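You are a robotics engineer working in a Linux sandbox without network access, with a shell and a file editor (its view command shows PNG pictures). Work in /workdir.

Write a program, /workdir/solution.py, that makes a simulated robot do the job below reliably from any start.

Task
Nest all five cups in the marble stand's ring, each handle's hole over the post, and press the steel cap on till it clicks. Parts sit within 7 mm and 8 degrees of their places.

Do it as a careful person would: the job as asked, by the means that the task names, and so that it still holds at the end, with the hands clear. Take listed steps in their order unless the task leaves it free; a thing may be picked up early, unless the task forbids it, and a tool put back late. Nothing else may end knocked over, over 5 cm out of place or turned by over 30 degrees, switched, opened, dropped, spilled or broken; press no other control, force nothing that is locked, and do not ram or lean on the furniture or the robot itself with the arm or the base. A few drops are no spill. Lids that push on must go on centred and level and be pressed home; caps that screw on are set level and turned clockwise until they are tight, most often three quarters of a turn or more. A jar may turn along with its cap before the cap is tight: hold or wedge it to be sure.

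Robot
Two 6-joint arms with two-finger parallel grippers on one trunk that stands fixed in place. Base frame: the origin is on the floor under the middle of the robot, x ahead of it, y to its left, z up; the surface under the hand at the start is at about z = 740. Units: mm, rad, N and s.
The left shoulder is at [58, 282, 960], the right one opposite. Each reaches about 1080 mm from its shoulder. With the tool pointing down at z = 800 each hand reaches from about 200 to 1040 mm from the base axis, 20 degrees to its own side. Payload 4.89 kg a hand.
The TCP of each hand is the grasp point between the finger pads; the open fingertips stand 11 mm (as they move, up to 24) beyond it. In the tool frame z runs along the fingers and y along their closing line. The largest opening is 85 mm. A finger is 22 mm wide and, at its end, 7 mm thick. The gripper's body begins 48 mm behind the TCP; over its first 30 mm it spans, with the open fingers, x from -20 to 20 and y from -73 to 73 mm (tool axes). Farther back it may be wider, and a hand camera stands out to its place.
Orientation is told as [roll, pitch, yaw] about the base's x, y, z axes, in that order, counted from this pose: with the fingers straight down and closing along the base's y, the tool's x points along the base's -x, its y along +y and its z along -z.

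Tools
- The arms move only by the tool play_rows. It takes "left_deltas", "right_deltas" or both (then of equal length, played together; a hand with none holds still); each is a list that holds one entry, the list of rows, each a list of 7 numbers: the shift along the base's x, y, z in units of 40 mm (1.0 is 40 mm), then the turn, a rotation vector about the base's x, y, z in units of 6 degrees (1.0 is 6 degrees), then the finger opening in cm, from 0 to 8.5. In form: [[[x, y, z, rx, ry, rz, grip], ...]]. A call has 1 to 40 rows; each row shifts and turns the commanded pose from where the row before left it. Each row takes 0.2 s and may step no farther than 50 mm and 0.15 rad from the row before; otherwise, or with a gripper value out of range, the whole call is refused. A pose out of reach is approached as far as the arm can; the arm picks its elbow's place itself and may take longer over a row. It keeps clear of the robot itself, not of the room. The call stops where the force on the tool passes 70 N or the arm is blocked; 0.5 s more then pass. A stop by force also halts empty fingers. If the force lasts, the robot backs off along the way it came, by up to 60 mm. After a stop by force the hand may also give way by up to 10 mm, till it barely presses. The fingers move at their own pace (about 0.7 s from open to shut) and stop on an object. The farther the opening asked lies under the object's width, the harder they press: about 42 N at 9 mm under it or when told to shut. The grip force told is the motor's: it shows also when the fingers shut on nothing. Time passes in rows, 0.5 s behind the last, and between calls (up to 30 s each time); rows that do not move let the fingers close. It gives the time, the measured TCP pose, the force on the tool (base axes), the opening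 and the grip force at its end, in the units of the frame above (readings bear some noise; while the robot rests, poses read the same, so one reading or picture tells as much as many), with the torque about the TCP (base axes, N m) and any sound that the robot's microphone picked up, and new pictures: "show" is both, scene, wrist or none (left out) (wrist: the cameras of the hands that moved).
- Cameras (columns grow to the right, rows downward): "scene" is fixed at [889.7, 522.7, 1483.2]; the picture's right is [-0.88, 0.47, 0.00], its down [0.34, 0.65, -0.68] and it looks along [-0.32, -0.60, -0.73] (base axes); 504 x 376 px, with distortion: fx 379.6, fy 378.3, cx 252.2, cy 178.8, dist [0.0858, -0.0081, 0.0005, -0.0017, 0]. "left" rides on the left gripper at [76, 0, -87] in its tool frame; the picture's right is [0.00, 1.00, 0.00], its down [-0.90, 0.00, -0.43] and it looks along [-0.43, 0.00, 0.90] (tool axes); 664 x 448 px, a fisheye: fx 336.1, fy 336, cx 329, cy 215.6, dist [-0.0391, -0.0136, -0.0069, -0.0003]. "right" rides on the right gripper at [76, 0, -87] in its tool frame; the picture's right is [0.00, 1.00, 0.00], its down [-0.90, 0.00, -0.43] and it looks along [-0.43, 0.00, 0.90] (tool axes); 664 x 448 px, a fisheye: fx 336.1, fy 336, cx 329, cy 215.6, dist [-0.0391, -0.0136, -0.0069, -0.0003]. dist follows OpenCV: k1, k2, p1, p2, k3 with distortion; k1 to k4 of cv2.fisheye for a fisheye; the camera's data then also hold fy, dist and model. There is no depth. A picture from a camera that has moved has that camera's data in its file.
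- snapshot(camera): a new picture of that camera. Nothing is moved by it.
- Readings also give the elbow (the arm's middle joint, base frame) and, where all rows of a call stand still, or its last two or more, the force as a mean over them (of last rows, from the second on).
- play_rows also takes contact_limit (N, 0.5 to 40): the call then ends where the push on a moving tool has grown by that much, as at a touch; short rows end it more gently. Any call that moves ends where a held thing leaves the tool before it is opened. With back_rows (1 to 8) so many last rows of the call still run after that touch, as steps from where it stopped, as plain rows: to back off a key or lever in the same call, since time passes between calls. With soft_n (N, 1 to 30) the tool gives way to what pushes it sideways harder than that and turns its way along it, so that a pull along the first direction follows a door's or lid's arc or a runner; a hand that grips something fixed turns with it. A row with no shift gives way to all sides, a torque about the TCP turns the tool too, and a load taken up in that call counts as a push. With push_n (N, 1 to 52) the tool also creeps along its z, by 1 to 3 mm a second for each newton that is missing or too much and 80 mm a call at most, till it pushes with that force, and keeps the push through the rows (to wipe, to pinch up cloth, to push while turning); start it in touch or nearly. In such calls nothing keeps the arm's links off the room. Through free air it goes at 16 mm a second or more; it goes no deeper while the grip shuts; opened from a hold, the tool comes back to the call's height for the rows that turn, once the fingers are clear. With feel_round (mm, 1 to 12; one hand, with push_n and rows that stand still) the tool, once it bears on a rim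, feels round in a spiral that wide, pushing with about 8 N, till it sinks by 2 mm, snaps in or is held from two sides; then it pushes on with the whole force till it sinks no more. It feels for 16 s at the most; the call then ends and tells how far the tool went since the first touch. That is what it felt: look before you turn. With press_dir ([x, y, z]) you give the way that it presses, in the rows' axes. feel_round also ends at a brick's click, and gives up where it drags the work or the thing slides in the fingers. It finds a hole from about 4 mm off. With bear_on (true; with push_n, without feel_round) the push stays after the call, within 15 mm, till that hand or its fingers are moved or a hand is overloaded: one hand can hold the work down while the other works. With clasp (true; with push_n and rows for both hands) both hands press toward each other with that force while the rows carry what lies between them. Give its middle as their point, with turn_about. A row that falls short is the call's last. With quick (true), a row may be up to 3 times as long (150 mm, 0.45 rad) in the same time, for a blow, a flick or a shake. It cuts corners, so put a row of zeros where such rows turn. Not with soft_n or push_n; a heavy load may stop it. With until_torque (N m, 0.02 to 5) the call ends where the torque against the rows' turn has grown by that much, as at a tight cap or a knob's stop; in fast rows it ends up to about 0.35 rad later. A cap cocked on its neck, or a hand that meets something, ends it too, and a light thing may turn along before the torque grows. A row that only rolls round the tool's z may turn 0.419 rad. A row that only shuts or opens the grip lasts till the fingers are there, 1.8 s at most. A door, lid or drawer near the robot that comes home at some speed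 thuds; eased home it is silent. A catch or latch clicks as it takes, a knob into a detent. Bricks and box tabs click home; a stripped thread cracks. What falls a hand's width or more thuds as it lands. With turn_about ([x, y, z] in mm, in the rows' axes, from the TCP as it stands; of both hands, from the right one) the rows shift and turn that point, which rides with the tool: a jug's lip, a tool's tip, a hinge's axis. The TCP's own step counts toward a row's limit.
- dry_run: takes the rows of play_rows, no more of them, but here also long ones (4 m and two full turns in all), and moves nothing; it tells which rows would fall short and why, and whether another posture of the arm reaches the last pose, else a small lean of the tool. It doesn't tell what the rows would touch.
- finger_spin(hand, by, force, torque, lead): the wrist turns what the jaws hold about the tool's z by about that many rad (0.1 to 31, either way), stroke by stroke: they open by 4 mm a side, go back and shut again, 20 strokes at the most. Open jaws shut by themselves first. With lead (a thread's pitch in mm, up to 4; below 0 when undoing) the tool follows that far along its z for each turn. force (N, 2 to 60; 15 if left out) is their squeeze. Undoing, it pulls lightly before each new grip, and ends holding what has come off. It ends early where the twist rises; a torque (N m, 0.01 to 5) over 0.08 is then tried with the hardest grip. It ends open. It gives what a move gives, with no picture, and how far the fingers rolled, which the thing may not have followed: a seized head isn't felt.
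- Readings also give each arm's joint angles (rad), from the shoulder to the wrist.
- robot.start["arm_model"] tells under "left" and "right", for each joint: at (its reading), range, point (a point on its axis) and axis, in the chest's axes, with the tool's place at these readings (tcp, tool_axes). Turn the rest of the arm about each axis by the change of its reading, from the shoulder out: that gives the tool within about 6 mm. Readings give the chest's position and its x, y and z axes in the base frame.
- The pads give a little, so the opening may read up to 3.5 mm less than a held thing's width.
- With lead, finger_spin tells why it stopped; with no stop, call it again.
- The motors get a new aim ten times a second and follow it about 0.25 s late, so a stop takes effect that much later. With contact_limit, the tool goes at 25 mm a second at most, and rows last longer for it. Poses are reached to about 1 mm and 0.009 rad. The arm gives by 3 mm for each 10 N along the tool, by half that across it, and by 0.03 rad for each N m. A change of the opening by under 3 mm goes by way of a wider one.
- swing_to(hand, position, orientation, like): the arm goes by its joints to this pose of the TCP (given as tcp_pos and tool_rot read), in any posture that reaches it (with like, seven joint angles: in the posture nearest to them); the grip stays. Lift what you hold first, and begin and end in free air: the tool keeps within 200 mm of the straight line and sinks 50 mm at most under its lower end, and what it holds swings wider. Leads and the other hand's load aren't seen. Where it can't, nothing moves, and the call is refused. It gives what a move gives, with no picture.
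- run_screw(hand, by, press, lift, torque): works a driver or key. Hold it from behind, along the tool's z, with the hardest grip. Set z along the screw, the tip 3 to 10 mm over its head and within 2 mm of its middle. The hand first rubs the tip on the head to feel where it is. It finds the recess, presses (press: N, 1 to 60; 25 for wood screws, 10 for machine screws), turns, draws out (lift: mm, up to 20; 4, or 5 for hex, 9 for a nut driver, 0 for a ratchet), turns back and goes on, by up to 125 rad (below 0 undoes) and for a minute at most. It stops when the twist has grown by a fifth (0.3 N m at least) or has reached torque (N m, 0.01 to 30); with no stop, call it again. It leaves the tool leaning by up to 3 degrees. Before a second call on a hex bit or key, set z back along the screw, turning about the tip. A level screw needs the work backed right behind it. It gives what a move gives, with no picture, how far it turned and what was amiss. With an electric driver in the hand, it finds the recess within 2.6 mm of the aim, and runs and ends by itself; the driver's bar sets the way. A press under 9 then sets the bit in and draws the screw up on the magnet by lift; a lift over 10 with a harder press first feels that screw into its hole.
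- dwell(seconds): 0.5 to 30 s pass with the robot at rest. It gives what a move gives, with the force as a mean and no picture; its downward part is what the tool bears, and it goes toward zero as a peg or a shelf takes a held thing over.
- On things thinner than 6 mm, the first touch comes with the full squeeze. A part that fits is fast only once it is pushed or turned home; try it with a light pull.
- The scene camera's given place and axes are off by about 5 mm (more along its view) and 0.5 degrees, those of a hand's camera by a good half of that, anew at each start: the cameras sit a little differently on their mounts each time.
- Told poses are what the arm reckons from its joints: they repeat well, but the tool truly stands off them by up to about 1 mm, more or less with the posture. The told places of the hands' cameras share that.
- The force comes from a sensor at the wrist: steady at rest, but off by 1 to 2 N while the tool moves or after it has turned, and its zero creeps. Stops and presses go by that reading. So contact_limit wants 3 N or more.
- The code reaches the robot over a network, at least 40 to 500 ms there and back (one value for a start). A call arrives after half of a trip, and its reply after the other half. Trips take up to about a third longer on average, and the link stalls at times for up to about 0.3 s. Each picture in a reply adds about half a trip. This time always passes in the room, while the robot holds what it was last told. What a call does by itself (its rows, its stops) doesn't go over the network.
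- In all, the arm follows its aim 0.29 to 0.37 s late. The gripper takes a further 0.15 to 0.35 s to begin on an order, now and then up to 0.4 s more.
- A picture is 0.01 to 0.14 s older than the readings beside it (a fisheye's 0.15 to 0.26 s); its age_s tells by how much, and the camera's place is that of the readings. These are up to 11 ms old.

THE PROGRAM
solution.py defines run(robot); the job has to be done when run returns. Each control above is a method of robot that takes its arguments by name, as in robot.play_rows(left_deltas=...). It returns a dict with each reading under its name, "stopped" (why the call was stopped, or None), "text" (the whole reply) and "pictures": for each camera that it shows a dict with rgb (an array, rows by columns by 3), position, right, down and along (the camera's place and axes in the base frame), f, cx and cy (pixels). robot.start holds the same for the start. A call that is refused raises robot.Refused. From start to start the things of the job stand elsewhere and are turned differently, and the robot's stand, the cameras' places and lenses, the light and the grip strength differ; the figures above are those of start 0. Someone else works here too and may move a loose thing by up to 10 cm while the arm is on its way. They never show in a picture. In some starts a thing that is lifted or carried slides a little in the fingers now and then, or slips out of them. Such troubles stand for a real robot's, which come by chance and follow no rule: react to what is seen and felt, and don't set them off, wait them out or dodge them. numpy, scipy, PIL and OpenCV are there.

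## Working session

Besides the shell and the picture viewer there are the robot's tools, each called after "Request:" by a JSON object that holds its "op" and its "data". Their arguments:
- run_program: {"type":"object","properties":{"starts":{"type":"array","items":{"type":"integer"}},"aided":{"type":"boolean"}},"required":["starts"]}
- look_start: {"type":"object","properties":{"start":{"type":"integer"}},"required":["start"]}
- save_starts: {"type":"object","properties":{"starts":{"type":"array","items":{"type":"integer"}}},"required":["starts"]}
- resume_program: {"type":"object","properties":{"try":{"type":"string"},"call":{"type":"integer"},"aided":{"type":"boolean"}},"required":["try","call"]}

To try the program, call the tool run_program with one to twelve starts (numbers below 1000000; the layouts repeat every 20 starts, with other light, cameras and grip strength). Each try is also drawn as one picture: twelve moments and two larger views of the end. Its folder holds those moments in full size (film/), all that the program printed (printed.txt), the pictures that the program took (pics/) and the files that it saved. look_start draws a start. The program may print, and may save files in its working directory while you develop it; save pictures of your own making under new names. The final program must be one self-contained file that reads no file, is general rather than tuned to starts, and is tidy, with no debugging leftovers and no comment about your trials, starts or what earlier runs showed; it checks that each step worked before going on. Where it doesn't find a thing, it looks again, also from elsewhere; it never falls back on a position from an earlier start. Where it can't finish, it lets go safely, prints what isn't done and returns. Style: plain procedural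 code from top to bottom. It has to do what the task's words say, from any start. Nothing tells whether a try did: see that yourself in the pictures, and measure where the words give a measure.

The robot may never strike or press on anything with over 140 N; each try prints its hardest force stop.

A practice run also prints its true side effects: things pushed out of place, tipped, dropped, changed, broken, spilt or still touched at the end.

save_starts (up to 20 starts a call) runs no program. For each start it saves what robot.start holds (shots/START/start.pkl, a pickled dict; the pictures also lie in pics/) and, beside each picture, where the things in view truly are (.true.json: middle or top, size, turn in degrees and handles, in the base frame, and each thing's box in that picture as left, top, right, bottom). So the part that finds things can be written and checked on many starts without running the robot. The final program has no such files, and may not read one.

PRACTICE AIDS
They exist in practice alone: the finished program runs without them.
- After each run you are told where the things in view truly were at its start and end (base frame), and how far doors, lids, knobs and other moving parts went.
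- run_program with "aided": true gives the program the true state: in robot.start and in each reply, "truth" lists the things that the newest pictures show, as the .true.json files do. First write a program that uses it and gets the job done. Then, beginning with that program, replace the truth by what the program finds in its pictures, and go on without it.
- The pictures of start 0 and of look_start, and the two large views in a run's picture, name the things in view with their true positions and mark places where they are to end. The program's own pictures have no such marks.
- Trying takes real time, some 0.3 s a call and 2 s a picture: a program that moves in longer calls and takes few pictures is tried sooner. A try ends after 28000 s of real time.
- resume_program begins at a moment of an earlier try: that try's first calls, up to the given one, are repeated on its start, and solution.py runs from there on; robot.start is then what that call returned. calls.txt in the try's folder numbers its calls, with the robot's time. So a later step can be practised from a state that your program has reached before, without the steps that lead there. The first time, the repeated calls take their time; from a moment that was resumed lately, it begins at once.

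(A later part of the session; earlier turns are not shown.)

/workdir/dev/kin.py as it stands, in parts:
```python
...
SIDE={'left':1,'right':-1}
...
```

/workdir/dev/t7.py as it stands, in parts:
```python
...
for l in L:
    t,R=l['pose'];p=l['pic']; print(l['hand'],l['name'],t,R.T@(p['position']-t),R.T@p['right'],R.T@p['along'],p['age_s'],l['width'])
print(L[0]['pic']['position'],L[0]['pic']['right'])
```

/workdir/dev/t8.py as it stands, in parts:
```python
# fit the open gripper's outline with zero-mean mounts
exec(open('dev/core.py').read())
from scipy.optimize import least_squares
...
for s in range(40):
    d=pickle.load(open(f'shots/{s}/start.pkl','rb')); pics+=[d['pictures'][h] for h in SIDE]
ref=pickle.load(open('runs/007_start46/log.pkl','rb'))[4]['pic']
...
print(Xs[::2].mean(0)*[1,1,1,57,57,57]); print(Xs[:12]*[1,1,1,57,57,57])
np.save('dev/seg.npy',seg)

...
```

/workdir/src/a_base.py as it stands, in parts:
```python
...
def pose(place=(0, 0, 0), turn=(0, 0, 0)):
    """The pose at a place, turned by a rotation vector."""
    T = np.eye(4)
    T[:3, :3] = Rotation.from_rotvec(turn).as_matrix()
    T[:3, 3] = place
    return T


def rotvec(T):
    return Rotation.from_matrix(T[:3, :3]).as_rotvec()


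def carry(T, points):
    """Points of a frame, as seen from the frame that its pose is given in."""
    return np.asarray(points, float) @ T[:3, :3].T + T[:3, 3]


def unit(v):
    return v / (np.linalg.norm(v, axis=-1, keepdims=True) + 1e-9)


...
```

View /workdir/pics/a.png

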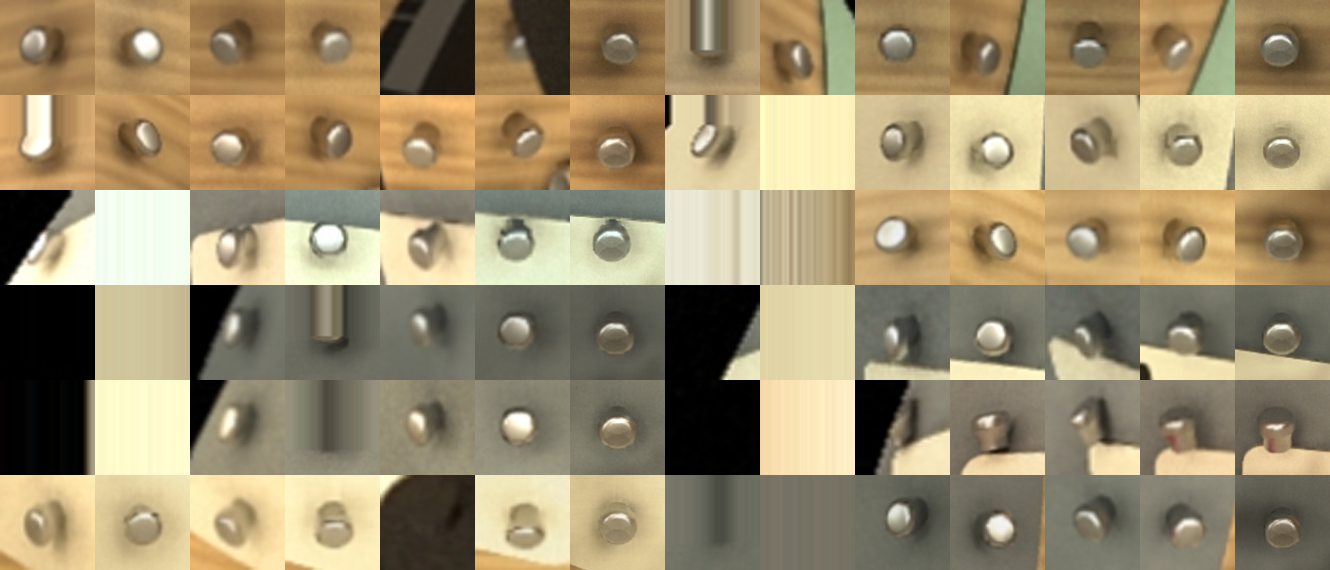

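View /workdir/pics/b.png

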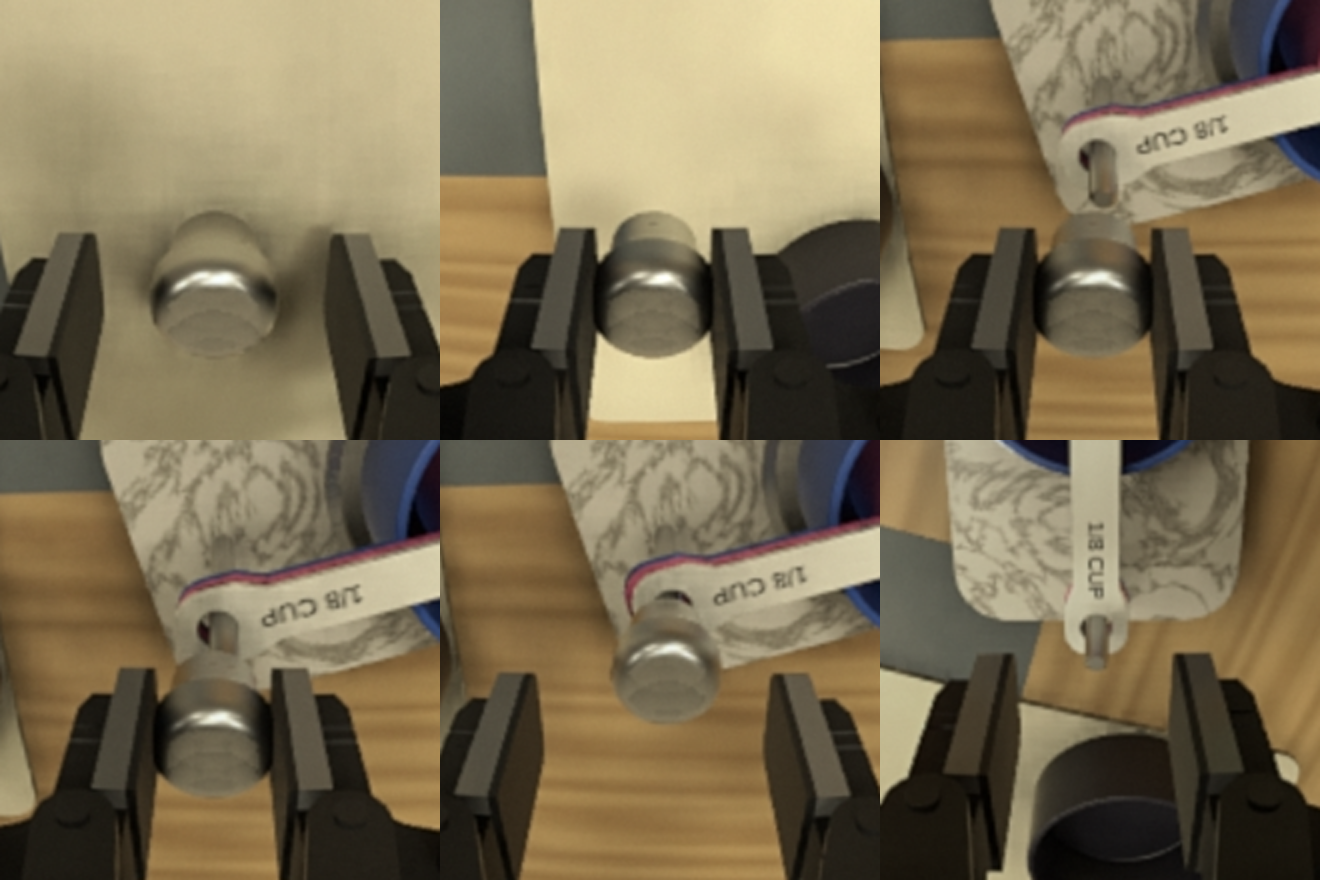

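```bash
cd /workdir; cat > src/b_shapes.py <<'E'


# ---------------------------------------------------------------- shapes
# A shape holds edges (point, tangent, the normals of the two faces that meet there), which of them
# show as creases and not only against the background, cylinders, and the walls and discs that hide things.

def circle(radius, spacing, x=0.0):
    n = max(12, int(2 * np.pi * radius / spacing))
    a = (np.arange(n) + 0.5) * 2 * np.pi / n
    return np.stack([x + radius * np.cos(a), radius * np.sin(a)], 1)


def border(xy, z, face_a, face_b):
    """Edges along an anticlockwise outline. A face is given by its normal as (outward, upward)."""
    along = unit(np.gradient(np.c_[xy, 0 * xy[:, 0]], axis=0))
    out = np.cross(along, Z)
    return np.stack([np.c_[xy, z + 0 * xy[:, 0]], along] + [o * out + u * Z for o, u in (face_a, face_b)], 1)


def resample(xy, spacing):
    run = np.r_[0, np.cumsum(norm(np.diff(xy, axis=0), axis=1))]
    at = np.arange(spacing / 2, run[-1], spacing)
    return np.stack([np.interp(at, run, xy[:, 0]), np.interp(at, run, xy[:, 1])], 1)


def make_shape(creases, outlines, skin, cylinders=(), walls=(), discs=()):
    edges = np.concatenate(creases + outlines).astype(np.float32)
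    return dict(edges=edges, crease=np.arange(len(edges)) < sum(map(len, creases)), skin=np.array(skin, np.float32),
                cylinders=cylinders, walls=walls, discs=discs)


UP, DOWN, OUT, IN = (0, 1), (0, -1), (1, 0), (-1, 0)


def cup_shape(r, G):
    rim = circle(r + G['dr'], 2 + r / 15)
    rim = rim[(rim[:, 0] < 0) | (abs(rim[:, 1]) > HANDLE_WIDE / 2 + 1)]
    a = np.linspace(-1.9, 0, 12)
    half = np.vstack([[[r + 1, -G['hw'] / 2], [G['hx'], -G['hw'] / 2]], np.c_[G['hole'] + G['eye'] * np.cos(a), G['eye'] * np.sin(a)]])
    handle, hole = resample(np.vstack([half, half[-2::-1] * [1, -1]]), 2.5), circle(G['holer'], 2, G['hole'])
    creases = [border(rim, 0, UP, OUT), border(circle(r - G['wall'], 2 + r / 15), 0, UP, IN),
               border(circle(r - G['floorr'], 4 + r / 10), G['floorz'] - CUP_HEIGHT, UP, UP)]
    outlines = [border(circle(r - G['taper'], 2 + r / 15), G['foot'] - CUP_HEIGHT, DOWN, OUT),
                border(handle, G['htop'], UP, OUT), border(handle, G['hbot'], DOWN, OUT),
                border(hole, G['htop'], UP, IN), border(hole, G['hbot'], DOWN, IN)]
    skin = [(*p, z) for z in (-6, -40) for p in circle(r - 6, 99)[::2]] + [(x, 0, -1.5) for x in (r + 2, 77, 93)]
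    return make_shape(creases, outlines, skin, [(0, r - G['cyl'], 3 - CUP_HEIGHT, -3)],
                      [(r - WALL / 2, -CUP_HEIGHT, 0)], [(r - WALL / 2, WALL / 2 - CUP_HEIGHT)])


def stand_shape(G):
    a = np.linspace(0, np.pi / 2, 8)
    c = G['corner']
    corners = [np.c_[G['mid'] + sx * (G['long'] - c) + c * np.cos(a + k * np.pi / 2), sy * (G['wide'] - c) + c * np.sin(a + k * np.pi / 2)]
               for k, (sx, sy) in enumerate(((1, 1), (-1, 1), (-1, -1), (1, -1)))]
    slab = resample(np.vstack(corners + [corners[0][:1]]), 5)
    creases = [border(slab, G['slabz'], UP, OUT)]
    outlines = [border(slab, G['slabb'] - SLAB_THICK, DOWN, OUT),
                border(circle(G['ro'], 5), G['rz'], UP, OUT), border(circle(G['ri'], 5), G['rz'], UP, IN),
                border(circle(G['ro'], 5), G['rb'], DOWN, OUT), border(circle(G['ri'], 5), G['rb'], DOWN, IN),
                border(circle(G['postr'] - 0.5, 1.5, G['post']), G['postz'], UP, OUT)]
    skin = [(x, y, 0) for x in (-35, 0, 35, 65, 95) for y in (-30, 0, 30)]
    return make_shape(creases, outlines, skin, [(G['post'], G['postr'], z, z + 24) for z in (3, 27, 51)])


def cap_shape(G):
    bevel = (0.7, 0.7)
    outlines = [border(circle(G['topr'], 2), 0, UP, bevel), border(circle(G['headr'], 2), G['headt'], bevel, OUT),
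                border(circle(G['headr'], 2), G['headb'], DOWN, OUT), border(circle(G['neckr'], 2), G['neckb'], DOWN, OUT)]
    skin = [(0, 0, -2)] + [(*p, -2) for p in circle(5, 99)[::3]]
    return make_shape([], outlines, skin, [(0, G['headr'], G['headb'], G['headt']), (0, G['neckr'], 1 - CAP_HEIGHT, G['headb'] - 1)],
                      [(HEAD_R - 1, 1 - HEAD_HEIGHT, -3), (NECK_R - 1, 1 - CAP_HEIGHT, -3)], [(HEAD_R - 1, -5)])


def gripper_shape(lines):
    """Straight edges of the open gripper that stand out against the table, in the tool's frame."""
    lines = np.array(lines, float).reshape(-1, 2, 3)
    lines = np.vstack([lines, lines * [1, -1, 1]])
    parts = [np.stack([np.linspace(a, b, 10), *(np.tile(v, (10, 1)) for v in (unit(b - a), -Z, -Z))], 1) for a, b in lines]
    return make_shape(parts, [], [])


def hidden(shape, points, eye):
    """Which points the shape's walls and discs hide from the eye; all is in the shape's frame."""
    (x, y, z), (dx, dy, dz) = np.moveaxis(points, -1, 0), np.moveaxis(eye - points, -1, 0)
    hide = np.zeros(x.shape, bool)
    a, b = dx * dx + dy * dy + 1e-6, x * dx + y * dy
    for r, low, high in shape["walls"]:
        square = b * b - a * (x * x + y * y - r * r)
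        root = np.sqrt(abs(square))
        for t in ((-b - root) / a, (-b + root) / a):
            hide |= (square > 0) & (t > 0) & (abs(z + t * dz - (low + high) / 2) < (high - low) / 2)
    for r, level in shape["discs"]:
        t = (level - z) / (dz + 1e-6)
        hide |= (t > 0) & ((x + t * dx) ** 2 + (y + t * dy) ** 2 < r * r)
    return hide


def contour(shape, eyes, stride=1):
    """Points and tangents of the shape's edges, and which of them show, for each eye in the shape's frame."""
    edges, eyes = shape["edges"][::stride], eyes.astype(np.float32)
    facing = sum((eyes @ edges[:, k].T > (edges[:, 0] * edges[:, k]).sum(1)).astype(int) for k in (2, 3))
    shows = [(facing == 1) | (facing == 2) & shape["crease"][::stride]]
    points, tangents = ([np.broadcast_to(edges[:, k], (len(eyes), len(edges), 3))] for k in (0, 1))
    for x, r, low, high in shape["cylinders"]:
        far = np.hypot(eyes[:, 0] - x, eyes[:, 1])[:, None]
        z = np.repeat(np.linspace(low, high, max(2, int((high - low) / 3 / stride))), 2)
        a = np.arctan2(eyes[:, 1], eyes[:, 0] - x)[:, None] + np.arccos(np.minimum(1, r / far)) * (-1) ** np.arange(len(z))
        points.append(np.stack([x + r * np.cos(a), r * np.sin(a), z + 0 * a], -1))
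        tangents.append(np.broadcast_to(Z, points[-1].shape))
        shows.append((far > r + 10) | np.zeros(a.shape, bool))
    points, tangents = (np.concatenate(v, 1, dtype=np.float32) for v in (points, tangents))
    return points, tangents, np.concatenate(shows, 1) & ~hidden(shape, points, eyes[:, None])
E
cat > src/c_vision.py <<'E'


# ---------------------------------------------------------------- pictures

def camera_pose(picture):
    T = np.eye(4)
    T[:3, :3] = Rotation.from_matrix(np.c_[picture["right"], picture["down"], picture["along"]]).as_matrix()
    T[:3, 3] = picture["position"]
    return T


def project(lens, q):
    """Pixels of points that are given in a fisheye camera's frame."""
    r = np.hypot(q[..., 0], q[..., 1]) + 1e-6
    t = np.minimum(np.arctan2(r, q[..., 2]), 1.3)
    k, t2 = [float(v) for v in lens["dist"]], t * t
    d = t * (1 + t2 * (k[0] + t2 * (k[1] + t2 * (k[2] + t2 * k[3])))) / r
    return np.stack([q[..., 0] * d * lens["f"] + lens["cx"], q[..., 1] * d * lens["fy"] + lens["cy"]], -1)


def sample(image, pixels, how=cv2.INTER_LINEAR):
    return cv2.remap(image, pixels.astype(np.float32), None, how)


def blur(image, sigma):
    return cv2.GaussianBlur(image, (0, 0), sigma)


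def gripper_mask(lens, mount, opening):
    """Where in its picture a hand's camera sees the room, and not the gripper or the lens's rim."""
    v, u = np.indices(lens["rgb"].shape[:2])
    mask = (np.hypot(u - lens["cx"], v - lens["cy"]) < 340).astype(np.uint8)
    if opening is not None:
        y = opening / 2
        z = np.sqrt(57.15 ** 2 - (y - 5) ** 2) - 32
        parts = [[(11, y, z), (11, y + 7, z), (7, y + 13, z - 13), (11, y, z - 38), (11, y + 14, z - 38)],
                 [(20, y + 2, z - 37), (20, y + 26, z - 42), (20, y + 33, z - 55), (20, 75, -80), (20, 6, -80)],
                 [(30, 0, -59), (30, 14, -59), (30, 25, -66), (38, 25, -80), (38, 0, -80)]]
        for part in parts:
            for side in (1, -1):
                corners = np.vstack([np.array(part) * [x, side, 1] for x in (1, -1)])
                hull = cv2.convexHull(project(lens, carry(inv(mount), corners)).round().astype(np.int32))
                cv2.fillConvexPoly(mask, hull, 0)
    return cv2.erode(mask, np.ones((5, 5)), borderValue=0).astype(np.float32)


def make_view(picture, eye, mount, opening):
    """A picture with its camera's pose, and the maps that shapes are matched against."""
    rgb = blur(picture["rgb"].astype(np.float32), 0.6)
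    gx, gy = cv2.Scharr(rgb, -1, 1, 0) / 32, cv2.Scharr(rgb, -1, 0, 1) / 32
    faint = (1.5 + 0.03 * blur(rgb.mean(2), 3)) ** 2
    xx, xy, yy = ((a * b).sum(2) for a, b in ((gx, gx), (gx, gy), (gy, gy)))
    grain = np.dstack([xx - yy, 2 * xy]) / (xx + yy + 2 * faint)[..., None]
    return dict(lens=picture, eye=eye, rgb=rgb, gx=gx, gy=gy, faint=faint, grain=grain,
                open=gripper_mask(picture, mount, opening))


def edge_marks(view, pixels, normals, reach):
    """Offsets and strengths (0 to 1) of the picture's edges along the normals through the pixels."""
    steps = np.arange(-reach, reach + 0.1, 0.5)
    at = pixels[:, None] + steps[:, None] * normals[:, None]
    gx, gy = (sample(view[g], at, cv2.INTER_CUBIC) for g in ("gx", "gy"))
    nx, ny = normals[:, None, :1], normals[:, None, 1:]
    across, along = ((gx * nx + gy * ny) ** 2).sum(2), ((gx * ny - gy * nx) ** 2).sum(2)
    before, here, after = across[:, :-2], across[:, 1:-1], across[:, 2:]
    peak = (here > before) & (here >= after)
    offsets = steps[1:-1] + peak * 0.25 * (before - after) / np.minimum(before - 2 * here + after, -1e-6)
    return offsets, peak * (across / (across + 6 * along + sample(view["faint"], at)))[:, 1:-1]


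def edge_rows(shape, T, view, others, pivot, reach):
    """For the edges that the view shows: how their pixels move with the pose, and the marks near them."""
    to_camera = inv(view["eye"]) @ T
    points, tangents, shows = (v[0] for v in contour(shape, inv(to_camera)[None, :3, 3]))
    pixel = lambda p: project(view["lens"], carry(to_camera, p))
    for other, at in others:
        shows &= ~hidden(other, carry(inv(at) @ T, points), carry(inv(at), view["eye"][:3, 3]))
    shows &= sample(view["open"], pixel(points)[None])[0] > 0.99
    if shows.sum() < 8:
        return None
    points, tangents = points[shows], tangents[shows]
    pixels = pixel(points)
    normals = unit(pixel(points + 0.1 * tangents) - pixels)[:, ::-1] * [1, -1]
    push = np.stack([((pixel(points + 0.1 * axis) - pixels) * normals).sum(1) * 10 for axis in (X, Y, Z)], 1)
    return (np.c_[push, np.cross(points - pivot, push)], *edge_marks(view, pixels, normals, reach), points, pixels, normals)


def fit(shape, guess, views, slack, blurs=(4, 2.5, 1.5, 1, 0.7), others=(), pivot=(0, 0, 0), start=None):
    """The pose near the guess that lays the shape's edges on the pictures' edges, and the share that it meets.

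    slack tells how far the guess may be off along and about the shape's axes, turning about the pivot."""
    slack, about = np.array(slack, float), pose(pivot)
    T, score = guess if start is None else start, 0.0
    for sigma in blurs:
        rows = [r for r in (edge_rows(shape, T, v, others, pivot, 2 + np.ceil(2.5 * sigma)) for v in views) if r]
        if not rows:
            return T, 0.0
        J, offsets, strengths = (np.concatenate([r[k] for r in rows]) for k in range(3))
        off = inv(guess @ about) @ T @ about
        J, step = J * slack, np.zeros(6)
        for _ in range(4):
            weights = strengths * np.exp(-0.5 * ((offsets - (J @ step)[:, None]) / sigma) ** 2)
            total = weights.sum(1)
            trusted = J.T * (total / (total + 0.2) / (1 + sigma) ** 2)
            aim = (weights * offsets).sum(1) / (total + 1e-9)
            step = np.linalg.solve(trusted @ J + np.eye(6), trusted @ aim - np.r_[off[:3, 3], rotvec(off)] / slack)
        T = T @ about @ pose(*(step * slack).reshape(2, 3)) @ inv(about)
        score = weights.max(1).mean()
    return T, score


def rate(shape, poses, views, tolerance, colours=None, stride=3):
    """A quick measure, for many poses at once, of how well the shape matches the views within tolerance (mm)."""
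    met, count, painted, spots = np.zeros((4, len(poses)))
    for k, view in enumerate(views):
        M = (inv(view["eye"]) @ poses).astype(np.float32)
        sigma = tolerance * view["lens"]["f"] / np.median(norm(M[:, :3, 3], axis=1))
        maps = np.dstack([blur(view["grain"], sigma) * np.hypot(1, 0.9 * sigma), view["open"]])
        for part in np.array_split(np.arange(len(poses)), len(poses) // 1000 + 1):
            turn, place = M[part, :3, :3].transpose(0, 2, 1), M[part, None, :3, 3]
            points, tangents, shows = contour(shape, -(place @ M[part, :3, :3])[:, 0], stride)
            q = points @ turn + place
            pixels = project(view["lens"], q)
            tx, ty = np.moveaxis(project(view["lens"], q + tangents @ turn) - pixels, -1, 0)
            a, b, clear = np.moveaxis(sample(maps, pixels), -1, 0)
            agree = (a * (ty * ty - tx * tx) - 2 * b * tx * ty) / (tx * tx + ty * ty + 1e-9)
            met[part] += (np.minimum(agree, 1) * shows * clear).sum(1)
            count[part] += (shows * (0.3 + 0.7 * clear)).sum(1)
            if colours is not None:
                pixels = project(view["lens"], shape["skin"] @ turn + place)
                clear = sample(view["open"], pixels)
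                painted[part] += (sample(colours[k], pixels) * clear).sum(1)
                spots[part] += clear.sum(1)
    return met / (count + 1) * (1 if colours is None else painted / (spots + 1))


def shifts(*spans):
    """All combinations of shifts along x, y, z and turns about x, y, z, as poses."""
    grid = np.stack(np.meshgrid(*spans, *[[0]] * (6 - len(spans)), indexing="ij"), -1).reshape(-1, 6)
    poses = np.tile(np.eye(4), (len(grid), 1, 1))
    poses[:, :3, 3], poses[:, :3, :3] = grid[:, :3], Rotation.from_rotvec(grid[:, 3:]).as_matrix()
    return poses
E
cat > dev/core.py <<'E'
import sys,pickle,glob,json,time
for _f in ('a_base','b_shapes','c_vision'): exec(open(f'/workdir/src/{_f}.py').read())
np.set_printoptions(suppress=True,precision=2,linewidth=170)
MOUNT=camera_pose(dict(right=[0,1,0],down=[-.9028,0,-.43],along=[-.43,0,.9028],position=[76.2,0,-86.7]))
def calibrate(pics,shape):
    views=[make_view(p,MOUNT,MOUNT,None) for p in pics]
    s=np.arange(-9,9.1,1.0); P=shifts(s,s,s)
    T=P[np.argmax(rate(shape,P,views[:1] if len(views)==1 else views,.7))]
    T,sc=fit(shape,np.eye(4),views,[3,3,3,.005,.005,.005],(3,2,1.5,1,.7,.7),pivot=MOUNT[:3,3],start=T)
    return inv(T)@MOUNT,sc
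def draw(view,shape,T,scale=2,others=(),im=None,col=(0,0,255)):
    if im is None: im=cv2.resize((255*(view['lens']['rgb'][:,:,::-1]/255.)**.7).astype('uint8'),None,fx=scale,fy=scale,interpolation=cv2.INTER_CUBIC)
    r=edge_rows(shape,T,view,others,(0,0,0),2)
    if r:
        for u in r[4]: cv2.circle(im,(int((u[0]+.5)*scale),int((u[1]+.5)*scale)),1,col,-1)
    return im
E
cat > dev/t9.py <<'E'
exec(open('dev/core.py').read())
from scipy.optimize import least_squares
pics=[]
for s in range(40):
    d=pickle.load(open(f'shots/{s}/start.pkl','rb')); pics+=[d['pictures'][h] for h in SIDE]
seg=np.array([[-11,-42.7,7,-11,-42.65,-22],[5,-42.6,11.5,-7,-42.6,11.4],[11,-48.3,8.1,11,-43,8.05],[19.5,-29.4,-48.6,19.5,-22,-57.3],[19.5,-37.3,-56.8,19.5,-31,-64.2],[13.5,-71.6,-44,13.5,-69.2,-63],[30,-10,-59.6,30,-5.8,-59.6],[30,-4.3,-59.75,30,-.8,-60.75]],float).reshape(-1,2,3)
mv=np.array([Y,Z,Z,unit(np.array([0,1,.85])),unit(np.array([0,1,.85])),Y,Z,Z])
t0=time.time(); Ms=[calibrate([p],gripper_shape(seg)) for p in pics]; print(time.time()-t0)
views=[make_view(p,MOUNT,MOUNT,None) for p in pics]
vec=lambda M:np.r_[M[:3,3]-MOUNT[:3,3],np.degrees(rotvec(M@inv(MOUNT)))]
for it in range(8):
    V=np.array([vec(m[0]) for m in Ms]); sc=np.array([m[1] for m in Ms]); print('mean',V.mean(0),'std',V.std(0),'score',sc.mean().round(3),np.sort(sc)[:5])
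    V0=V-V.mean(0); rows=[]
    for v,m,v0 in zip(views,Ms,V0):
        r=edge_rows(gripper_shape(seg),MOUNT@inv(m[0]),v,(),(0,0,0),4)
        w=r[2]*np.exp(-.5*(r[1]/1.)**2); W=w.sum(1); tg=r[4]+r[5]*((w*r[1]).sum(1)/(W+1e-9))[:,None]
        allp=gripper_shape(seg)['edges'][:,0]; idx=np.array([np.argmin(norm(allp-p,axis=1)) for p in r[3]])
        M0=pose(v0[:3]+MOUNT[:3,3],np.radians(v0[3:]))@pose(turn=rotvec(MOUNT)); rows.append((idx,tg,r[5],W,inv(M0),v['lens']))
    def res(x):
        s2=seg+x.reshape(-1,2,1)*mv[:,None]; L=np.vstack([s2,s2*[1,-1,1]]); P=np.vstack([np.linspace(a,b,10) for a,b in L])
        return np.concatenate([((project(l,carry(Mi,P[i]))-tg)*n).sum(1)*np.sqrt(W) for i,tg,n,W,Mi,l in rows]),s2
    seg=res(least_squares(lambda x:res(x)[0],np.zeros(16)).x)[1]; sh=gripper_shape(seg)
    Ms=[]
    for v,r in zip(views,rows):
        T,s=fit(sh,np.eye(4),[v],[3,3,3,.005,.005,.005],(2,1,.7,.7),pivot=MOUNT[:3,3],start=MOUNT@r[4]); Ms.append((inv(T)@MOUNT,s))
print(seg.reshape(-1,6)); np.save('dev/seg.npy',seg); print(V[:6], abs(V).max(0))
for f in sorted(glob.glob('runs/007*/log.pkl'))[:4]:
    L=pickle.load(open(f,'rb'))
    for l in L[:6:2]:
        m,s=calibrate([l['pic']],sh); print(vec(m),round(s,2))
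    print()
E
python dev/t9.py
```

```text
9.596697330474854<string>:68: RuntimeWarning: invalid value encountered in divide
numpy/linalg/_linalg.py:2431: RuntimeWarning: invalid value encountered in det
  r = _umath_linalg.det(a, signature=signature)
Traceback (most recent call last):
  File "/workdir/dev/t9.py", line 12, in <module>
    V=np.array([vec(m[0]) for m in Ms]); sc=np.array([m[1] for m in Ms]); print('mean',V.mean(0),'std',V.std(0),'score',sc.mean().round(3),np.sort(sc)[:5])
                ~~~^^^^^^
  File "/workdir/dev/t9.py", line 10, in <lambda>
    vec=lambda M:np.r_[M[:3,3]-MOUNT[:3,3],np.degrees(rotvec(M@inv(MOUNT)))]
                                                      ~~~~~~^^^^^^^^^^^^^^
  File "<string>", line 31, in rotvec
  File "scipy/spatial/transform/_rotation.pyx", line 1159, in scipy.spatial.transform._rotation.Rotation.from_matrix
numpy.linalg.LinAlgError: SVD did not converge
```

```bash
cd /workdir; sed -i 's/6 \* along + sample(view\["faint"\], at))/6 * along + sample(view["faint"], at) + 0.1)/' src/c_vision.py; python dev/t9.py
```

```text
10.111102819442749
mean [ 0.01  0.11  0.11 -0.11 -0.03 -0.06] std [2.44 1.12 2.62 0.16 0.5  0.16] score 0.77 [0.46 0.61 0.63 0.63 0.64]
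mean [ 0.02  0.12  0.01 -0.11 -0.01 -0.06] std [2.44 1.09 2.62 0.16 0.5  0.16] score 0.791 [0.54 0.62 0.64 0.66 0.66]
mean [ 0.01  0.11 -0.   -0.11 -0.01 -0.06] std [2.44 1.09 2.61 0.16 0.5  0.16] score 0.793 [0.58 0.64 0.64 0.66 0.66]
mean [ 0.01  0.11 -0.   -0.11 -0.   -0.06] std [2.43 1.09 2.61 0.16 0.5  0.16] score 0.793 [0.58 0.64 0.65 0.66 0.66]
mean [ 0.01  0.11 -0.   -0.11 -0.   -0.06] std [2.43 1.09 2.61 0.16 0.5  0.16] score 0.793 [0.58 0.64 0.64 0.66 0.66]
mean [ 0.01  0.11  0.   -0.11 -0.01 -0.06] std [2.43 1.09 2.62 0.16 0.5  0.16] score 0.792 [0.58 0.64 0.64 0.66 0.67]
mean [ 0.02  0.11  0.01 -0.11 -0.01 -0.06] std [2.43 1.09 2.61 0.16 0.5  0.16] score 0.794 [0.58 0.64 0.65 0.66 0.67]
mean [ 0.01  0.11 -0.   -0.11 -0.   -0.06] std [2.43 1.09 2.61 0.16 0.5  0.16] score 0.794 [0.58 0.64 0.65 0.66 0.66]
[[-11.   -42.71   7.   -11.   -42.65 -22.  ]
 [  5.   -42.6   11.47  -7.   -42.6   11.4 ]
 [ 11.   -48.3    8.16  11.   -43.     8.04]
 [ 19.5  -29.46 -48.65  19.5  -22.04 -57.33]
 [ 19.5  -37.35 -56.84  19.5  -31.03 -64.23]
 [ 13.5  -71.63 -44.    13.5  -69.16 -63.  ]
 [ 30.   -10.   -59.63  30.    -5.8  -59.63]
 [ 30.    -4.3  -59.94  30.    -0.8  -60.89]]
[[-3.15  1.55  1.45 -0.17 -0.09 -0.12]
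 [-2.49 -0.2   3.75  0.24  0.99 -0.16]
 [ 0.07 -0.66  0.09 -0.42 -0.02  0.2 ]
 [ 0.71  2.04 -2.44 -0.13 -0.63 -0.2 ]
 [-0.28 -0.78 -1.74 -0.02 -0.72 -0.01]
 [ 0.78 -0.22 -0.53 -0.11  0.06 -0.03]] [6.25 2.48 7.27 0.46 1.19 0.4 ]
[-0.86  1.64  0.88 -0.25 -0.03 -0.24] 0.88
[-0.9   1.63  0.87 -0.24 -0.   -0.26] 0.82
[-0.85  1.61  0.9  -0.28 -0.06 -0.24] 0.78

[ 2.23  0.   -0.11 -0.3   0.51 -0.01] 0.77
[ 2.17  0.02 -0.08 -0.32  0.52  0.04] 0.76
[ 2.2   0.04 -0.08 -0.31  0.49  0.02] 0.74

[ 3.71 -2.08 -1.91 -0.3   0.23  0.09] 0.86
[ 3.69 -2.07 -1.91 -0.23  0.24  0.06] 0.82
[ 3.69 -2.11 -1.96 -0.31  0.28  0.07] 0.82

[-2.57  2.27  0.06 -0.01 -0.48 -0.16] 0.7
[-2.62  2.24  0.02  0.01 -0.4  -0.21] 0.7
[-2.45  2.14 -0.02  0.07 -0.43 -0.37] 0.71
```

```bash
cd /workdir; cat > dev/t10.py <<'E'
exec(open('dev/core.py').read())
for s in range(0,12):
    d=pickle.load(open(f'shots/{s}/start.pkl','rb'))
    for h in SIDE:
        p=d['pictures'][h]; m=(p['rgb'].max(2)>30).astype('uint8')
        out=[]
        for row in (10,60,150):
            i=np.nonzero(m[row])[0]; out+=[i[0],i[-1]]
        print(s,h,out and [int(o) for o in out],p['f'],p['fy'],p['cx'],p['cy'],p['dist'].tolist(),p['rgb'].shape)
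E
python dev/t10.py
```

```text
0 left [52, 606, 21, 637, 0, 663] 336.1 336.0 329.0 215.6 [-0.0391, -0.0136, -0.0069, -0.0003] (448, 664, 3)
0 right [52, 607, 21, 638, 0, 663] 336.1 336.0 329.0 215.6 [-0.0391, -0.0136, -0.0069, -0.0003] (448, 664, 3)
1 left [52, 607, 21, 637, 0, 663] 336.1 336.0 329.0 215.6 [-0.0391, -0.0136, -0.0069, -0.0003] (448, 664, 3)
1 right [52, 607, 21, 637, 0, 663] 336.1 336.0 329.0 215.6 [-0.0391, -0.0136, -0.0069, -0.0003] (448, 664, 3)
2 left [52, 606, 21, 637, 0, 663] 336.1 336.0 329.0 215.6 [-0.0391, -0.0136, -0.0069, -0.0003] (448, 664, 3)
2 right [51, 607, 21, 637, 0, 663] 336.1 336.0 329.0 215.6 [-0.0391, -0.0136, -0.0069, -0.0003] (448, 664, 3)
3 left [52, 606, 21, 637, 0, 663] 336.1 336.0 329.0 215.6 [-0.0391, -0.0136, -0.0069, -0.0003] (448, 664, 3)
3 right [52, 606, 21, 637, 0, 663] 336.1 336.0 329.0 215.6 [-0.0391, -0.0136, -0.0069, -0.0003] (448, 664, 3)
4 left [52, 606, 21, 637, 0, 663] 336.1 336.0 329.0 215.6 [-0.0391, -0.0136, -0.0069, -0.0003] (448, 664, 3)
4 right [52, 606, 21, 637, 0, 663] 336.1 336.0 329.0 215.6 [-0.0391, -0.0136, -0.0069, -0.0003] (448, 664, 3)
5 left [51, 607, 21, 638, 0, 663] 336.1 336.0 329.0 215.6 [-0.0391, -0.0136, -0.0069, -0.0003] (448, 664, 3)
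5 right [52, 606, 21, 637, 0, 663] 336.1 336.0 329.0 215.6 [-0.0391, -0.0136, -0.0069, -0.0003] (448, 664, 3)
6 left [52, 606, 22, 637, 0, 663] 336.1 336.0 329.0 215.6 [-0.0391, -0.0136, -0.0069, -0.0003] (448, 664, 3)
6 right [52, 607, 22, 637, 0, 663] 336.1 336.0 329.0 215.6 [-0.0391, -0.0136, -0.0069, -0.0003] (448, 664, 3)
7 left [52, 607, 21, 637, 0, 663] 336.1 336.0 329.0 215.6 [-0.0391, -0.0136, -0.0069, -0.0003] (448, 664, 3)
7 right [51, 607, 21, 637, 0, 663] 336.1 336.0 329.0 215.6 [-0.0391, -0.0136, -0.0069, -0.0003] (448, 664, 3)
8 left [53, 605, 22, 637, 0, 663] 336.1 336.0 329.0 215.6 [-0.0391, -0.0136, -0.0069, -0.0003] (448, 664, 3)
8 right [51, 607, 21, 637, 0, 663] 336.1 336.0 329.0 215.6 [-0.0391, -0.0136, -0.0069, -0.0003] (448, 664, 3)
9 left [51, 607, 21, 637, 0, 663] 336.1 336.0 329.0 215.6 [-0.0391, -0.0136, -0.0069, -0.0003] (448, 664, 3)
9 right [53, 605, 22, 636, 0, 663] 336.1 336.0 329.0 215.6 [-0.0391, -0.0136, -0.0069, -0.0003] (448, 664, 3)
10 left [51, 606, 21, 637, 0, 663] 336.1 336.0 329.0 215.6 [-0.0391, -0.0136, -0.0069, -0.0003] (448, 664, 3)
10 right [52, 607, 21, 637, 0, 663] 336.1 336.0 329.0 215.6 [-0.0391, -0.0136, -0.0069, -0.0003] (448, 664, 3)
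11 left [52, 607, 21, 637, 0, 663] 336.1 336.0 329.0 215.6 [-0.0391, -0.0136, -0.0069, -0.0003] (448, 664, 3)
11 right [53, 606, 22, 637, 0, 663] 336.1 336.0 329.0 215.6 [-0.0391, -0.0136, -0.0069, -0.0003] (448, 664, 3)
```

```bash
cd /workdir; cat > dev/t11.py <<'E'
exec(open('dev/core.py').read())
from scipy.optimize import least_squares
import scipy.sparse as sp
pics=[]
for s in range(40):
    d=pickle.load(open(f'shots/{s}/start.pkl','rb')); pics+=[d['pictures'][h] for h in SIDE]
for f in sorted(glob.glob('runs/007*/log.pkl')): pics+=[l['pic'] for l in pickle.load(open(f,'rb'))[2:4]]
seg=np.load('dev/seg.npy')
mv=np.array([Y,Z,Z,unit(np.array([0,1,.85])),unit(np.array([0,1,.85])),Y,Z,Z])
views=[make_view(p,MOUNT,MOUNT,None) for p in pics]
vec=lambda M:np.r_[M[:3,3]-MOUNT[:3,3],np.degrees(rotvec(M@inv(MOUNT)))]
mk=lambda v:pose(v[:3]+MOUNT[:3,3],np.radians(v[3:]))@pose(turn=rotvec(MOUNT))
for it in range(2):
    sh=gripper_shape(seg); Ms=[calibrate([p],sh) for p in pics]
    V=np.array([vec(m[0]) for m in Ms]); sc=np.array([m[1] for m in Ms]); print('mean',V.mean(0),'std',V.std(0),'score',sc.mean().round(3),np.sort(sc)[:5]); print(np.corrcoef(V.T))
    rows=[]
    for v,m in zip(views,Ms):
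        r=edge_rows(sh,MOUNT@inv(m[0]),v,(),(0,0,0),4)
        w=r[2]*np.exp(-.5*(r[1]/.8)**2); W=w.sum(1); tg=r[4]+r[5]*((w*r[1]).sum(1)/(W+1e-9))[:,None]
        allp=sh['edges'][:,0]; idx=np.array([np.argmin(norm(allp-p,axis=1)) for p in r[3]]); rows.append((idx,tg,r[5],W,v['lens']))
    def geo(x):
        s2=seg+x[:16].reshape(-1,2,1)*mv[:,None]; return s2+(s2-MOUNT[:3,3])*x[16:24,None,None]/100
    def res(x):
        s2=geo(x); L=np.vstack([s2,s2*[1,-1,1]]); P=np.vstack([np.linspace(a,b,10) for a,b in L]); V=x[24:].reshape(-1,6)
        return np.concatenate([np.r_[((project(l,carry(inv(mk(v)),P[i]))-tg)*n).sum(1)*np.sqrt(W)/.6,v/[2,2,2,.2,.2,.2]] for v,(i,tg,n,W,l) in zip(V,rows)]+[x[16:24]/np.array([.5,.5,.5,5,5,5,15,15])])
    S=sp.vstack([sp.hstack([np.ones((sum(len(r[0])+6 for r in rows),24)),sp.block_diag([np.ones((len(r[0])+6,6)) for r in rows])]),sp.hstack([np.ones((8,24)),np.zeros((8,6*len(rows)))])])
    x=np.r_[np.zeros(24),V.ravel()]
    from scipy.optimize._numdiff import approx_derivative
    for _ in range(4):
        J=approx_derivative(res,x,sparsity=S,abs_step=1e-3); r=res(x); x=x-np.linalg.solve((J.T@J).toarray(),J.T@r)
    print('cost',(r@r).round(),x[16:24]); seg=geo(x); V=x[24:].reshape(-1,6); print(V.mean(0),V.std(0))
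print(seg.reshape(-1,6).round(2).tolist()); np.save('dev/seg2.npy',seg)
E
python dev/t11.py
```

```text
mean [ 0.03  0.1   0.03 -0.11  0.04 -0.07] std [2.43 1.13 2.54 0.16 0.5  0.17] score 0.791 [0.56 0.62 0.62 0.62 0.63]
[[ 1.   -0.24 -0.84  0.01 -0.39  0.03]
 [-0.24  1.    0.28 -0.42  0.18 -0.43]
 [-0.84  0.28  1.   -0.11  0.7  -0.09]
 [ 0.01 -0.42 -0.11  1.   -0.14  0.1 ]
 [-0.39  0.18  0.7  -0.14  1.   -0.17]
 [ 0.03 -0.43 -0.09  0.1  -0.17  1.  ]]Traceback (most recent call last):
  File "/workdir/dev/t11.py", line 26, in <module>
    S=sp.vstack([sp.hstack([np.ones((sum(len(r[0])+6 for r in rows),24)),sp.block_diag([np.ones((len(r[0])+6,6)) for r in rows])]),sp.hstack([np.ones((8,24)),np.zeros((8,6*len(rows)))])])
                                                                                                                                   ~~~~~~~~~^^^^^^^^^^^^^^^^^^^^^^^^^^^^^^^^^^^^^^^^^^^^^
    blocks = np.asarray(blocks, dtype='object')
ValueError: could not broadcast input array from shape (8,24) into shape (8,)
```

```bash
cd /workdir; python - <<'E'
s=open('dev/t11.py').read()
a=s.index("    S=sp.vstack"); b=s.index("    x=np.r_[np.zeros(24)")
s=s[:a]+"    S=sp.vstack([sp.hstack([sp.csr_matrix(np.ones((sum(len(r[0])+6 for r in rows),24))),sp.block_diag([np.ones((len(r[0])+6,6)) for r in rows])]),sp.csr_matrix(np.c_[np.ones((8,24)),np.zeros((8,6*len(rows)))])])\n"+s[b:]
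open('dev/t11.py','w').write(s)
E
python dev/t11.py
```

```text
mean [ 0.03  0.1   0.03 -0.11  0.04 -0.07] std [2.43 1.13 2.54 0.16 0.5  0.17] score 0.791 [0.56 0.62 0.62 0.62 0.63]
[[ 1.   -0.24 -0.84  0.01 -0.39  0.03]
 [-0.24  1.    0.28 -0.42  0.18 -0.43]
 [-0.84  0.28  1.   -0.11  0.7  -0.09]
 [ 0.01 -0.42 -0.11  1.   -0.14  0.1 ]
 [-0.39  0.18  0.7  -0.14  1.   -0.17]
 [ 0.03 -0.43 -0.09  0.1  -0.17  1.  ]]
cost 3483.0 [-0.55 -0.74  0.03  5.79  3.35  1.47 27.89 28.19]
[ 0.    0.07  0.04 -0.13 -0.   -0.07] [2.31 1.3  3.03 0.16 0.31 0.17]
mean [-0.04  0.13  0.03 -0.11  0.03 -0.04] std [2.32 1.33 2.98 0.13 0.21 0.14] score 0.873 [0.72 0.72 0.73 0.76 0.77]
[[ 1.   -0.24 -0.7  -0.13 -0.27 -0.16]
 [-0.24  1.    0.27 -0.06  0.17 -0.15]
 [-0.7   0.27  1.   -0.    0.71  0.02]
 [-0.13 -0.06 -0.    1.   -0.01 -0.21]
 [-0.27  0.17  0.71 -0.01  1.   -0.17]
 [-0.16 -0.15  0.02 -0.21 -0.17  1.  ]]
cost 2007.0 [-0.76 -0.5   0.1   0.63 -0.18 -0.42  9.93  9.64]
[-0.08  0.09  0.04 -0.14 -0.   -0.05] [2.24 1.38 3.22 0.16 0.17 0.16]
[[-9.87, -42.06, 5.78, -9.87, -42.01, -22.84], [5.88, -42.07, 10.24, -5.97, -42.07, 10.17], [10.91, -48.36, 7.98, 10.91, -43.06, 7.86], [15.84, -31.41, -46.23, 15.84, -23.52, -55.48], [17.71, -38.57, -55.93, 17.71, -32.07, -63.56], [12.85, -72.28, -43.56, 12.85, -69.77, -62.75], [11.25, -14.06, -48.78, 11.25, -8.15, -48.78], [11.26, -6.04, -49.23, 11.26, -1.12, -50.57]]
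```

```bash
cd /workdir; python - <<'E'
s=open('dev/t11.py').read()
s=s.replace("seg=np.load('dev/seg.npy')","seg=np.load('dev/seg2.npy'); seg[:3]=np.load('dev/seg.npy')[:3]").replace("[.5,.5,.5,5,5,5,15,15]","[.02,.02,.02,10,10,10,30,30]").replace("np.save('dev/seg2.npy',seg)","np.save('dev/seg3.npy',seg)")
open('dev/t11.py','w').write(s)
E
python dev/t11.py | grep -v '^ *\[\[* *-*[01]\.' ; cat > dev/t12.py <<'E'
exec(open('dev/core.py').read())
sh=gripper_shape(np.load('dev/seg3.npy'))
vec=lambda M:np.r_[M[:3,3]-MOUNT[:3,3],np.degrees(rotvec(M@inv(MOUNT)))]
d=pickle.load(open('shots/4/start.pkl','rb')); L=pickle.load(open('runs/004_start4/log.pkl','rb'))
for h in SIDE:
    m,s=calibrate([d['pictures'][h]],sh); print(h,d[h+'_gripper_width'],vec(m),s)
    for l in [l for l in L if l['hand']==h][::3]:
        m,s=calibrate([l['pic']],sh); print(h,l.get('width'),vec(m),s)
E
python dev/t12.py
```

```text
mean [-0.15  0.15 -0.1  -0.11  0.13 -0.03] std [2.25 1.39 3.23 0.13 0.13 0.13] score 0.909 [0.8  0.82 0.84 0.84 0.85]
cost 1787.0 [-0.   -0.    0.   -0.8   0.69  1.13  1.22  1.19]
mean [-0.03  0.16  0.03 -0.11  0.01 -0.03] std [2.27 1.4  3.27 0.13 0.13 0.14] score 0.917 [0.78 0.82 0.83 0.85 0.87]
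cost 1737.0 [-0.   -0.    0.   -0.72  0.02  0.13  0.03  0.03]
[[-11.0, -42.65, 7.0, -11.0, -42.6, -22.0], [5.0, -42.6, 11.45, -7.0, -42.6, 11.38], [11.0, -48.3, 7.96, 11.0, -43.0, 7.84], [16.75, -30.96, -46.86, 16.75, -23.18, -55.97], [17.3, -38.85, -55.73, 17.3, -32.3, -63.41], [12.05, -73.27, -43.01, 12.05, -70.73, -62.45], [10.44, -14.23, -48.27, 10.44, -8.26, -48.27], [10.47, -6.12, -48.74, 10.47, -1.14, -50.09]]
left 85.0 [-2.52  0.61  1.82 -0.19 -0.03  0.11] 0.9453370912774333
left 85.0 [-2.53  0.62  1.83 -0.2  -0.05  0.13] 0.9131729971481117
left 85.0 [-2.58  0.64  1.78 -0.17  0.01  0.14] 0.8404048281957252
left 85.0 [-2.56  0.62  1.81 -0.19 -0.01  0.12] 0.9180974410560145
left 85.0 [-2.59  0.65  1.7  -0.21  0.1   0.16] 0.8804137811308544
left 85.0 [-2.57  0.61  1.78 -0.19  0.03  0.13] 0.9127275262611132
left 85.0 [-2.57  0.6   1.8  -0.18 -0.    0.11] 0.8586929055747919
left 85.0 [-2.6   0.64  1.76 -0.19  0.03  0.14] 0.8510188267524544
left 85.0 [-2.56  0.6   1.79 -0.2  -0.01  0.11] 0.8474114233131731
left 85.0 [-2.57  0.62  1.78 -0.19  0.03  0.12] 0.9181714167597523
right 85.0 [ 0.72  0.84  1.78 -0.01  0.04 -0.09] 0.9555907745970763
right 85.0 [ 0.7   0.82  1.77 -0.01  0.02 -0.11] 0.9459372718372332
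right 85.0 [ 0.67  0.81  1.72  0.01  0.09 -0.13] 0.8520374921332682
right 85.0 [ 0.71  0.8   1.72  0.03  0.05 -0.13] 0.8869946412559929
right 85.0 [ 0.62  0.84  1.58 -0.05  0.19 -0.06] 0.9257130403872965
```

```bash
cd /workdir; cat >> dev/core.py <<'E'
GRIP=gripper_shape(np.load('/workdir/dev/seg3.npy'))
G=dict(dr=0,hw=14,hx=73,hole=86,eye=10,holer=5,wall=3,floorr=3,floorz=3,taper=0,foot=0,htop=0,hbot=-3,cyl=0,
 corner=17,mid=26,long=85,wide=56,slabz=0,slabb=0,ro=52,ri=48,rz=3,rb=1,postr=3.5,post=86,postz=77,topr=9.5,headr=12,headt=-2.5,headb=-10,neckr=8.5,neckb=-24)
try: G.update(json.load(open('/workdir/dev/G.json')))
except Exception: pass
def shape_of(nm,G): return stand_shape(G) if nm=='stand' else cap_shape(G) if nm=='cap' else cup_shape(CUPS[nm],G)
NAMES={'marble cup stand':'stand','steel end cap':'cap',**{c+' nesting cup':c for c in CUPS}}
def true_pose(t):
    nm=NAMES[t['name']]; a=np.radians(t['yaw']); T=pose(t['centre'],a*Z)
    if nm=='stand': T=T@pose((-26,0,0)); T[2,3]=t['foot_top_z'][0]+18
    elif nm=='cap': T[2,3]+=12
    else: T=T@pose((-(96-CUPS[nm])/2,0,23))
    return T
def load(f,cal=None):
    L=pickle.load(open(f,'rb')); M={}; told={}
    for h in SIDE:
        ls=[l for l in L if l['hand']==h]
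        M[h]=cal[h] if cal else calibrate([l['pic'] for l in ls if l.get('width',85)>84][:3],GRIP)[0]
    truth={}
    for l in L:
        tool=np.eye(4); tool[:3,3]=l['pose'][0]; tool[:3,:3]=l['pose'][1]; l['tool']=tool
        l['view']=make_view(l['pic'],tool@M[l['hand']],M[l['hand']],l.get('width',85))
        for t in l['truth'] or []:
            if t['name'] in NAMES: truth.setdefault(NAMES[t['name']],t)
    return L,truth,M
KEY={'stand':'marble','cap':'steel'}
E
cat > dev/t13.py <<'E'
exec(open('dev/core.py').read())
L,truth,M=load('runs/004_start4/log.pkl')
ims=[]
for nm,i0 in dict(stand=0,blue=5,pink=10,purple=15,white=20,black=25,cap=30).items():
    sh=shape_of(nm,G); T0=true_pose(truth[nm]); vs=[l['view'] for l in L[i0:i0+5]]
    t0=time.time(); T,sc=fit(sh,T0,vs,[5,5,5,.1,.1,.1]); d=inv(T0)@T
    print(nm,T[:3,3]-T0[:3,3],np.degrees(rotvec(d)),round(sc,2),truth[nm]['tilt'],round(time.time()-t0,2))
    for v in vs:
        T1,s1=fit(sh,T,[v],[5,5,5,.1,.1,.1]); print('    ',T1[:3,3]-T0[:3,3],np.degrees(rotvec(inv(T0)@T1)),round(s1,2))
    for v in vs[1:3]:
        im=draw(v,sh,T,3); u=project(v['lens'],carry(inv(v['eye']),truth[nm]['centre']))*3; s=dict(stand=900,cap=200).get(nm,660)
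        ims.append(cv2.resize(cv2.getRectSubPix(im,(s,s),tuple(map(float,u))),(660,660)))
cv2.imwrite('pics/a.png',np.vstack([np.hstack(ims[0:2]),np.hstack([ims[2],ims[11]])]))
E
python dev/t13.py
```

```text
stand [-0.39  0.53 -1.76] [-0.08 -0.8   0.16] 0.47 0 0.1
     [-0.5   0.22 -1.68] [-0.09 -1.03  0.26] 0.58
     [ 0.35  0.99 -2.95] [ 0.03 -0.8  -0.13] 0.46
     [-0.47  0.2  -1.77] [-0.23 -0.34  0.44] 0.51
     [-0.21  0.97 -2.92] [0.88 0.51 0.12] 0.52
     [-0.47  1.31 -1.37] [ 0.18 -0.26  0.2 ] 0.44
blue [ 0.    0.51 -0.78] [ 0.1  -0.18 -0.36] 0.6 0 0.13
     [-0.07  0.63 -3.69] [-0.51 -0.41 -0.45] 0.78
     [ 0.31  0.74 -1.84] [ 0.29 -0.46 -0.38] 0.74
     [ 0.24  0.2  -1.54] [ 0.07 -0.55 -0.2 ] 0.76
     [-0.19  1.49 -1.55] [ 0.45 -0.52 -0.94] 0.72
     [-0.3  -1.06 -1.94] [-0.28 -0.37  0.04] 0.67
pink [ 0.73 -0.42 -1.02] [ 0.15 -0.27  0.42] 0.57 0 0.07
     [ 0.77 -0.51 -2.32] [ 0.16 -0.16  0.39] 0.67
     [ 1.97  0.14 -2.58] [-0.02  0.77 -0.41] 0.59
     [ 1.63 -1.22 -3.18] [-0.25  0.76  0.92] 0.62
     [ 1.42  1.68 -2.96] [-0.74 -0.67  1.03] 0.7
     [ 1.11 -2.64 -2.89] [0.33 0.74 1.19] 0.69
purple [ 0.06 -0.07 -0.87] [-0.5   0.03 -0.41] 0.62 0 0.07
     [-0.18  0.03  0.3 ] [ 0.11  0.83 -0.62] 0.69
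     [ 0.05 -0.26 -0.61] [-0.3  -0.24 -0.25] 0.71
     [-0.05  0.08 -1.02] [-0.48  0.49 -0.72] 0.66
     [ 0.31  0.39 -1.39] [-0.49 -0.48 -0.37] 0.67
     [-0.02 -1.49 -2.24] [-0.18  0.95 -0.88] 0.66
white [-0.74  0.01 -0.97] [ 0.09 -0.12  0.57] 0.67 0 0.08
     [-0.92 -0.17 -0.37] [ 0.2  -0.09  0.54] 0.75
     [-0.35  0.   -1.48] [0.13 1.31 1.12] 0.69
     [-0.88  0.16 -0.78] [0.19 0.12 0.71] 0.7
     [-0.46  0.08 -1.07] [-0.28 -0.47  0.38] 0.69
     [-0.9  -0.39 -1.4 ] [ 0.27 -0.16  0.53] 0.74
black [ 0.79 -0.22 -0.61] [ 0.18 -0.52 -0.18] 0.61 0 0.07
     [ 0.7  -0.21  0.04] [ 0.8  -0.24 -0.18] 0.76
     [ 0.95 -0.33 -1.22] [ 0.65 -0.81 -0.16] 0.69
     [ 0.77 -0.26 -1.1 ] [-0.53 -0.62 -0.22] 0.69
     [ 0.69  0.91 -1.24] [ 0.36 -0.59 -0.53] 0.59
     [ 0.68 -1.42 -1.14] [-0.44 -0.38  0.05] 0.52
cap [ 0.8   1.07 -0.8 ] [1.61 0.6  0.16] 0.43 0 0.04
     [ 2.07  0.65 -7.72] [-0.66  3.91  0.27] 0.64
     [ 2.34  1.25 -4.53] [ 0.4  -0.57  0.51] 0.4
     [ 1.28  0.42 -2.05] [-0.53  0.15  0.38] 0.61
     [ 1.27  3.   -2.34] [3.49 0.68 0.11] 0.63
     [ 0.97 -1.4  -1.96] [-2.43 -1.31  0.18] 0.59
```

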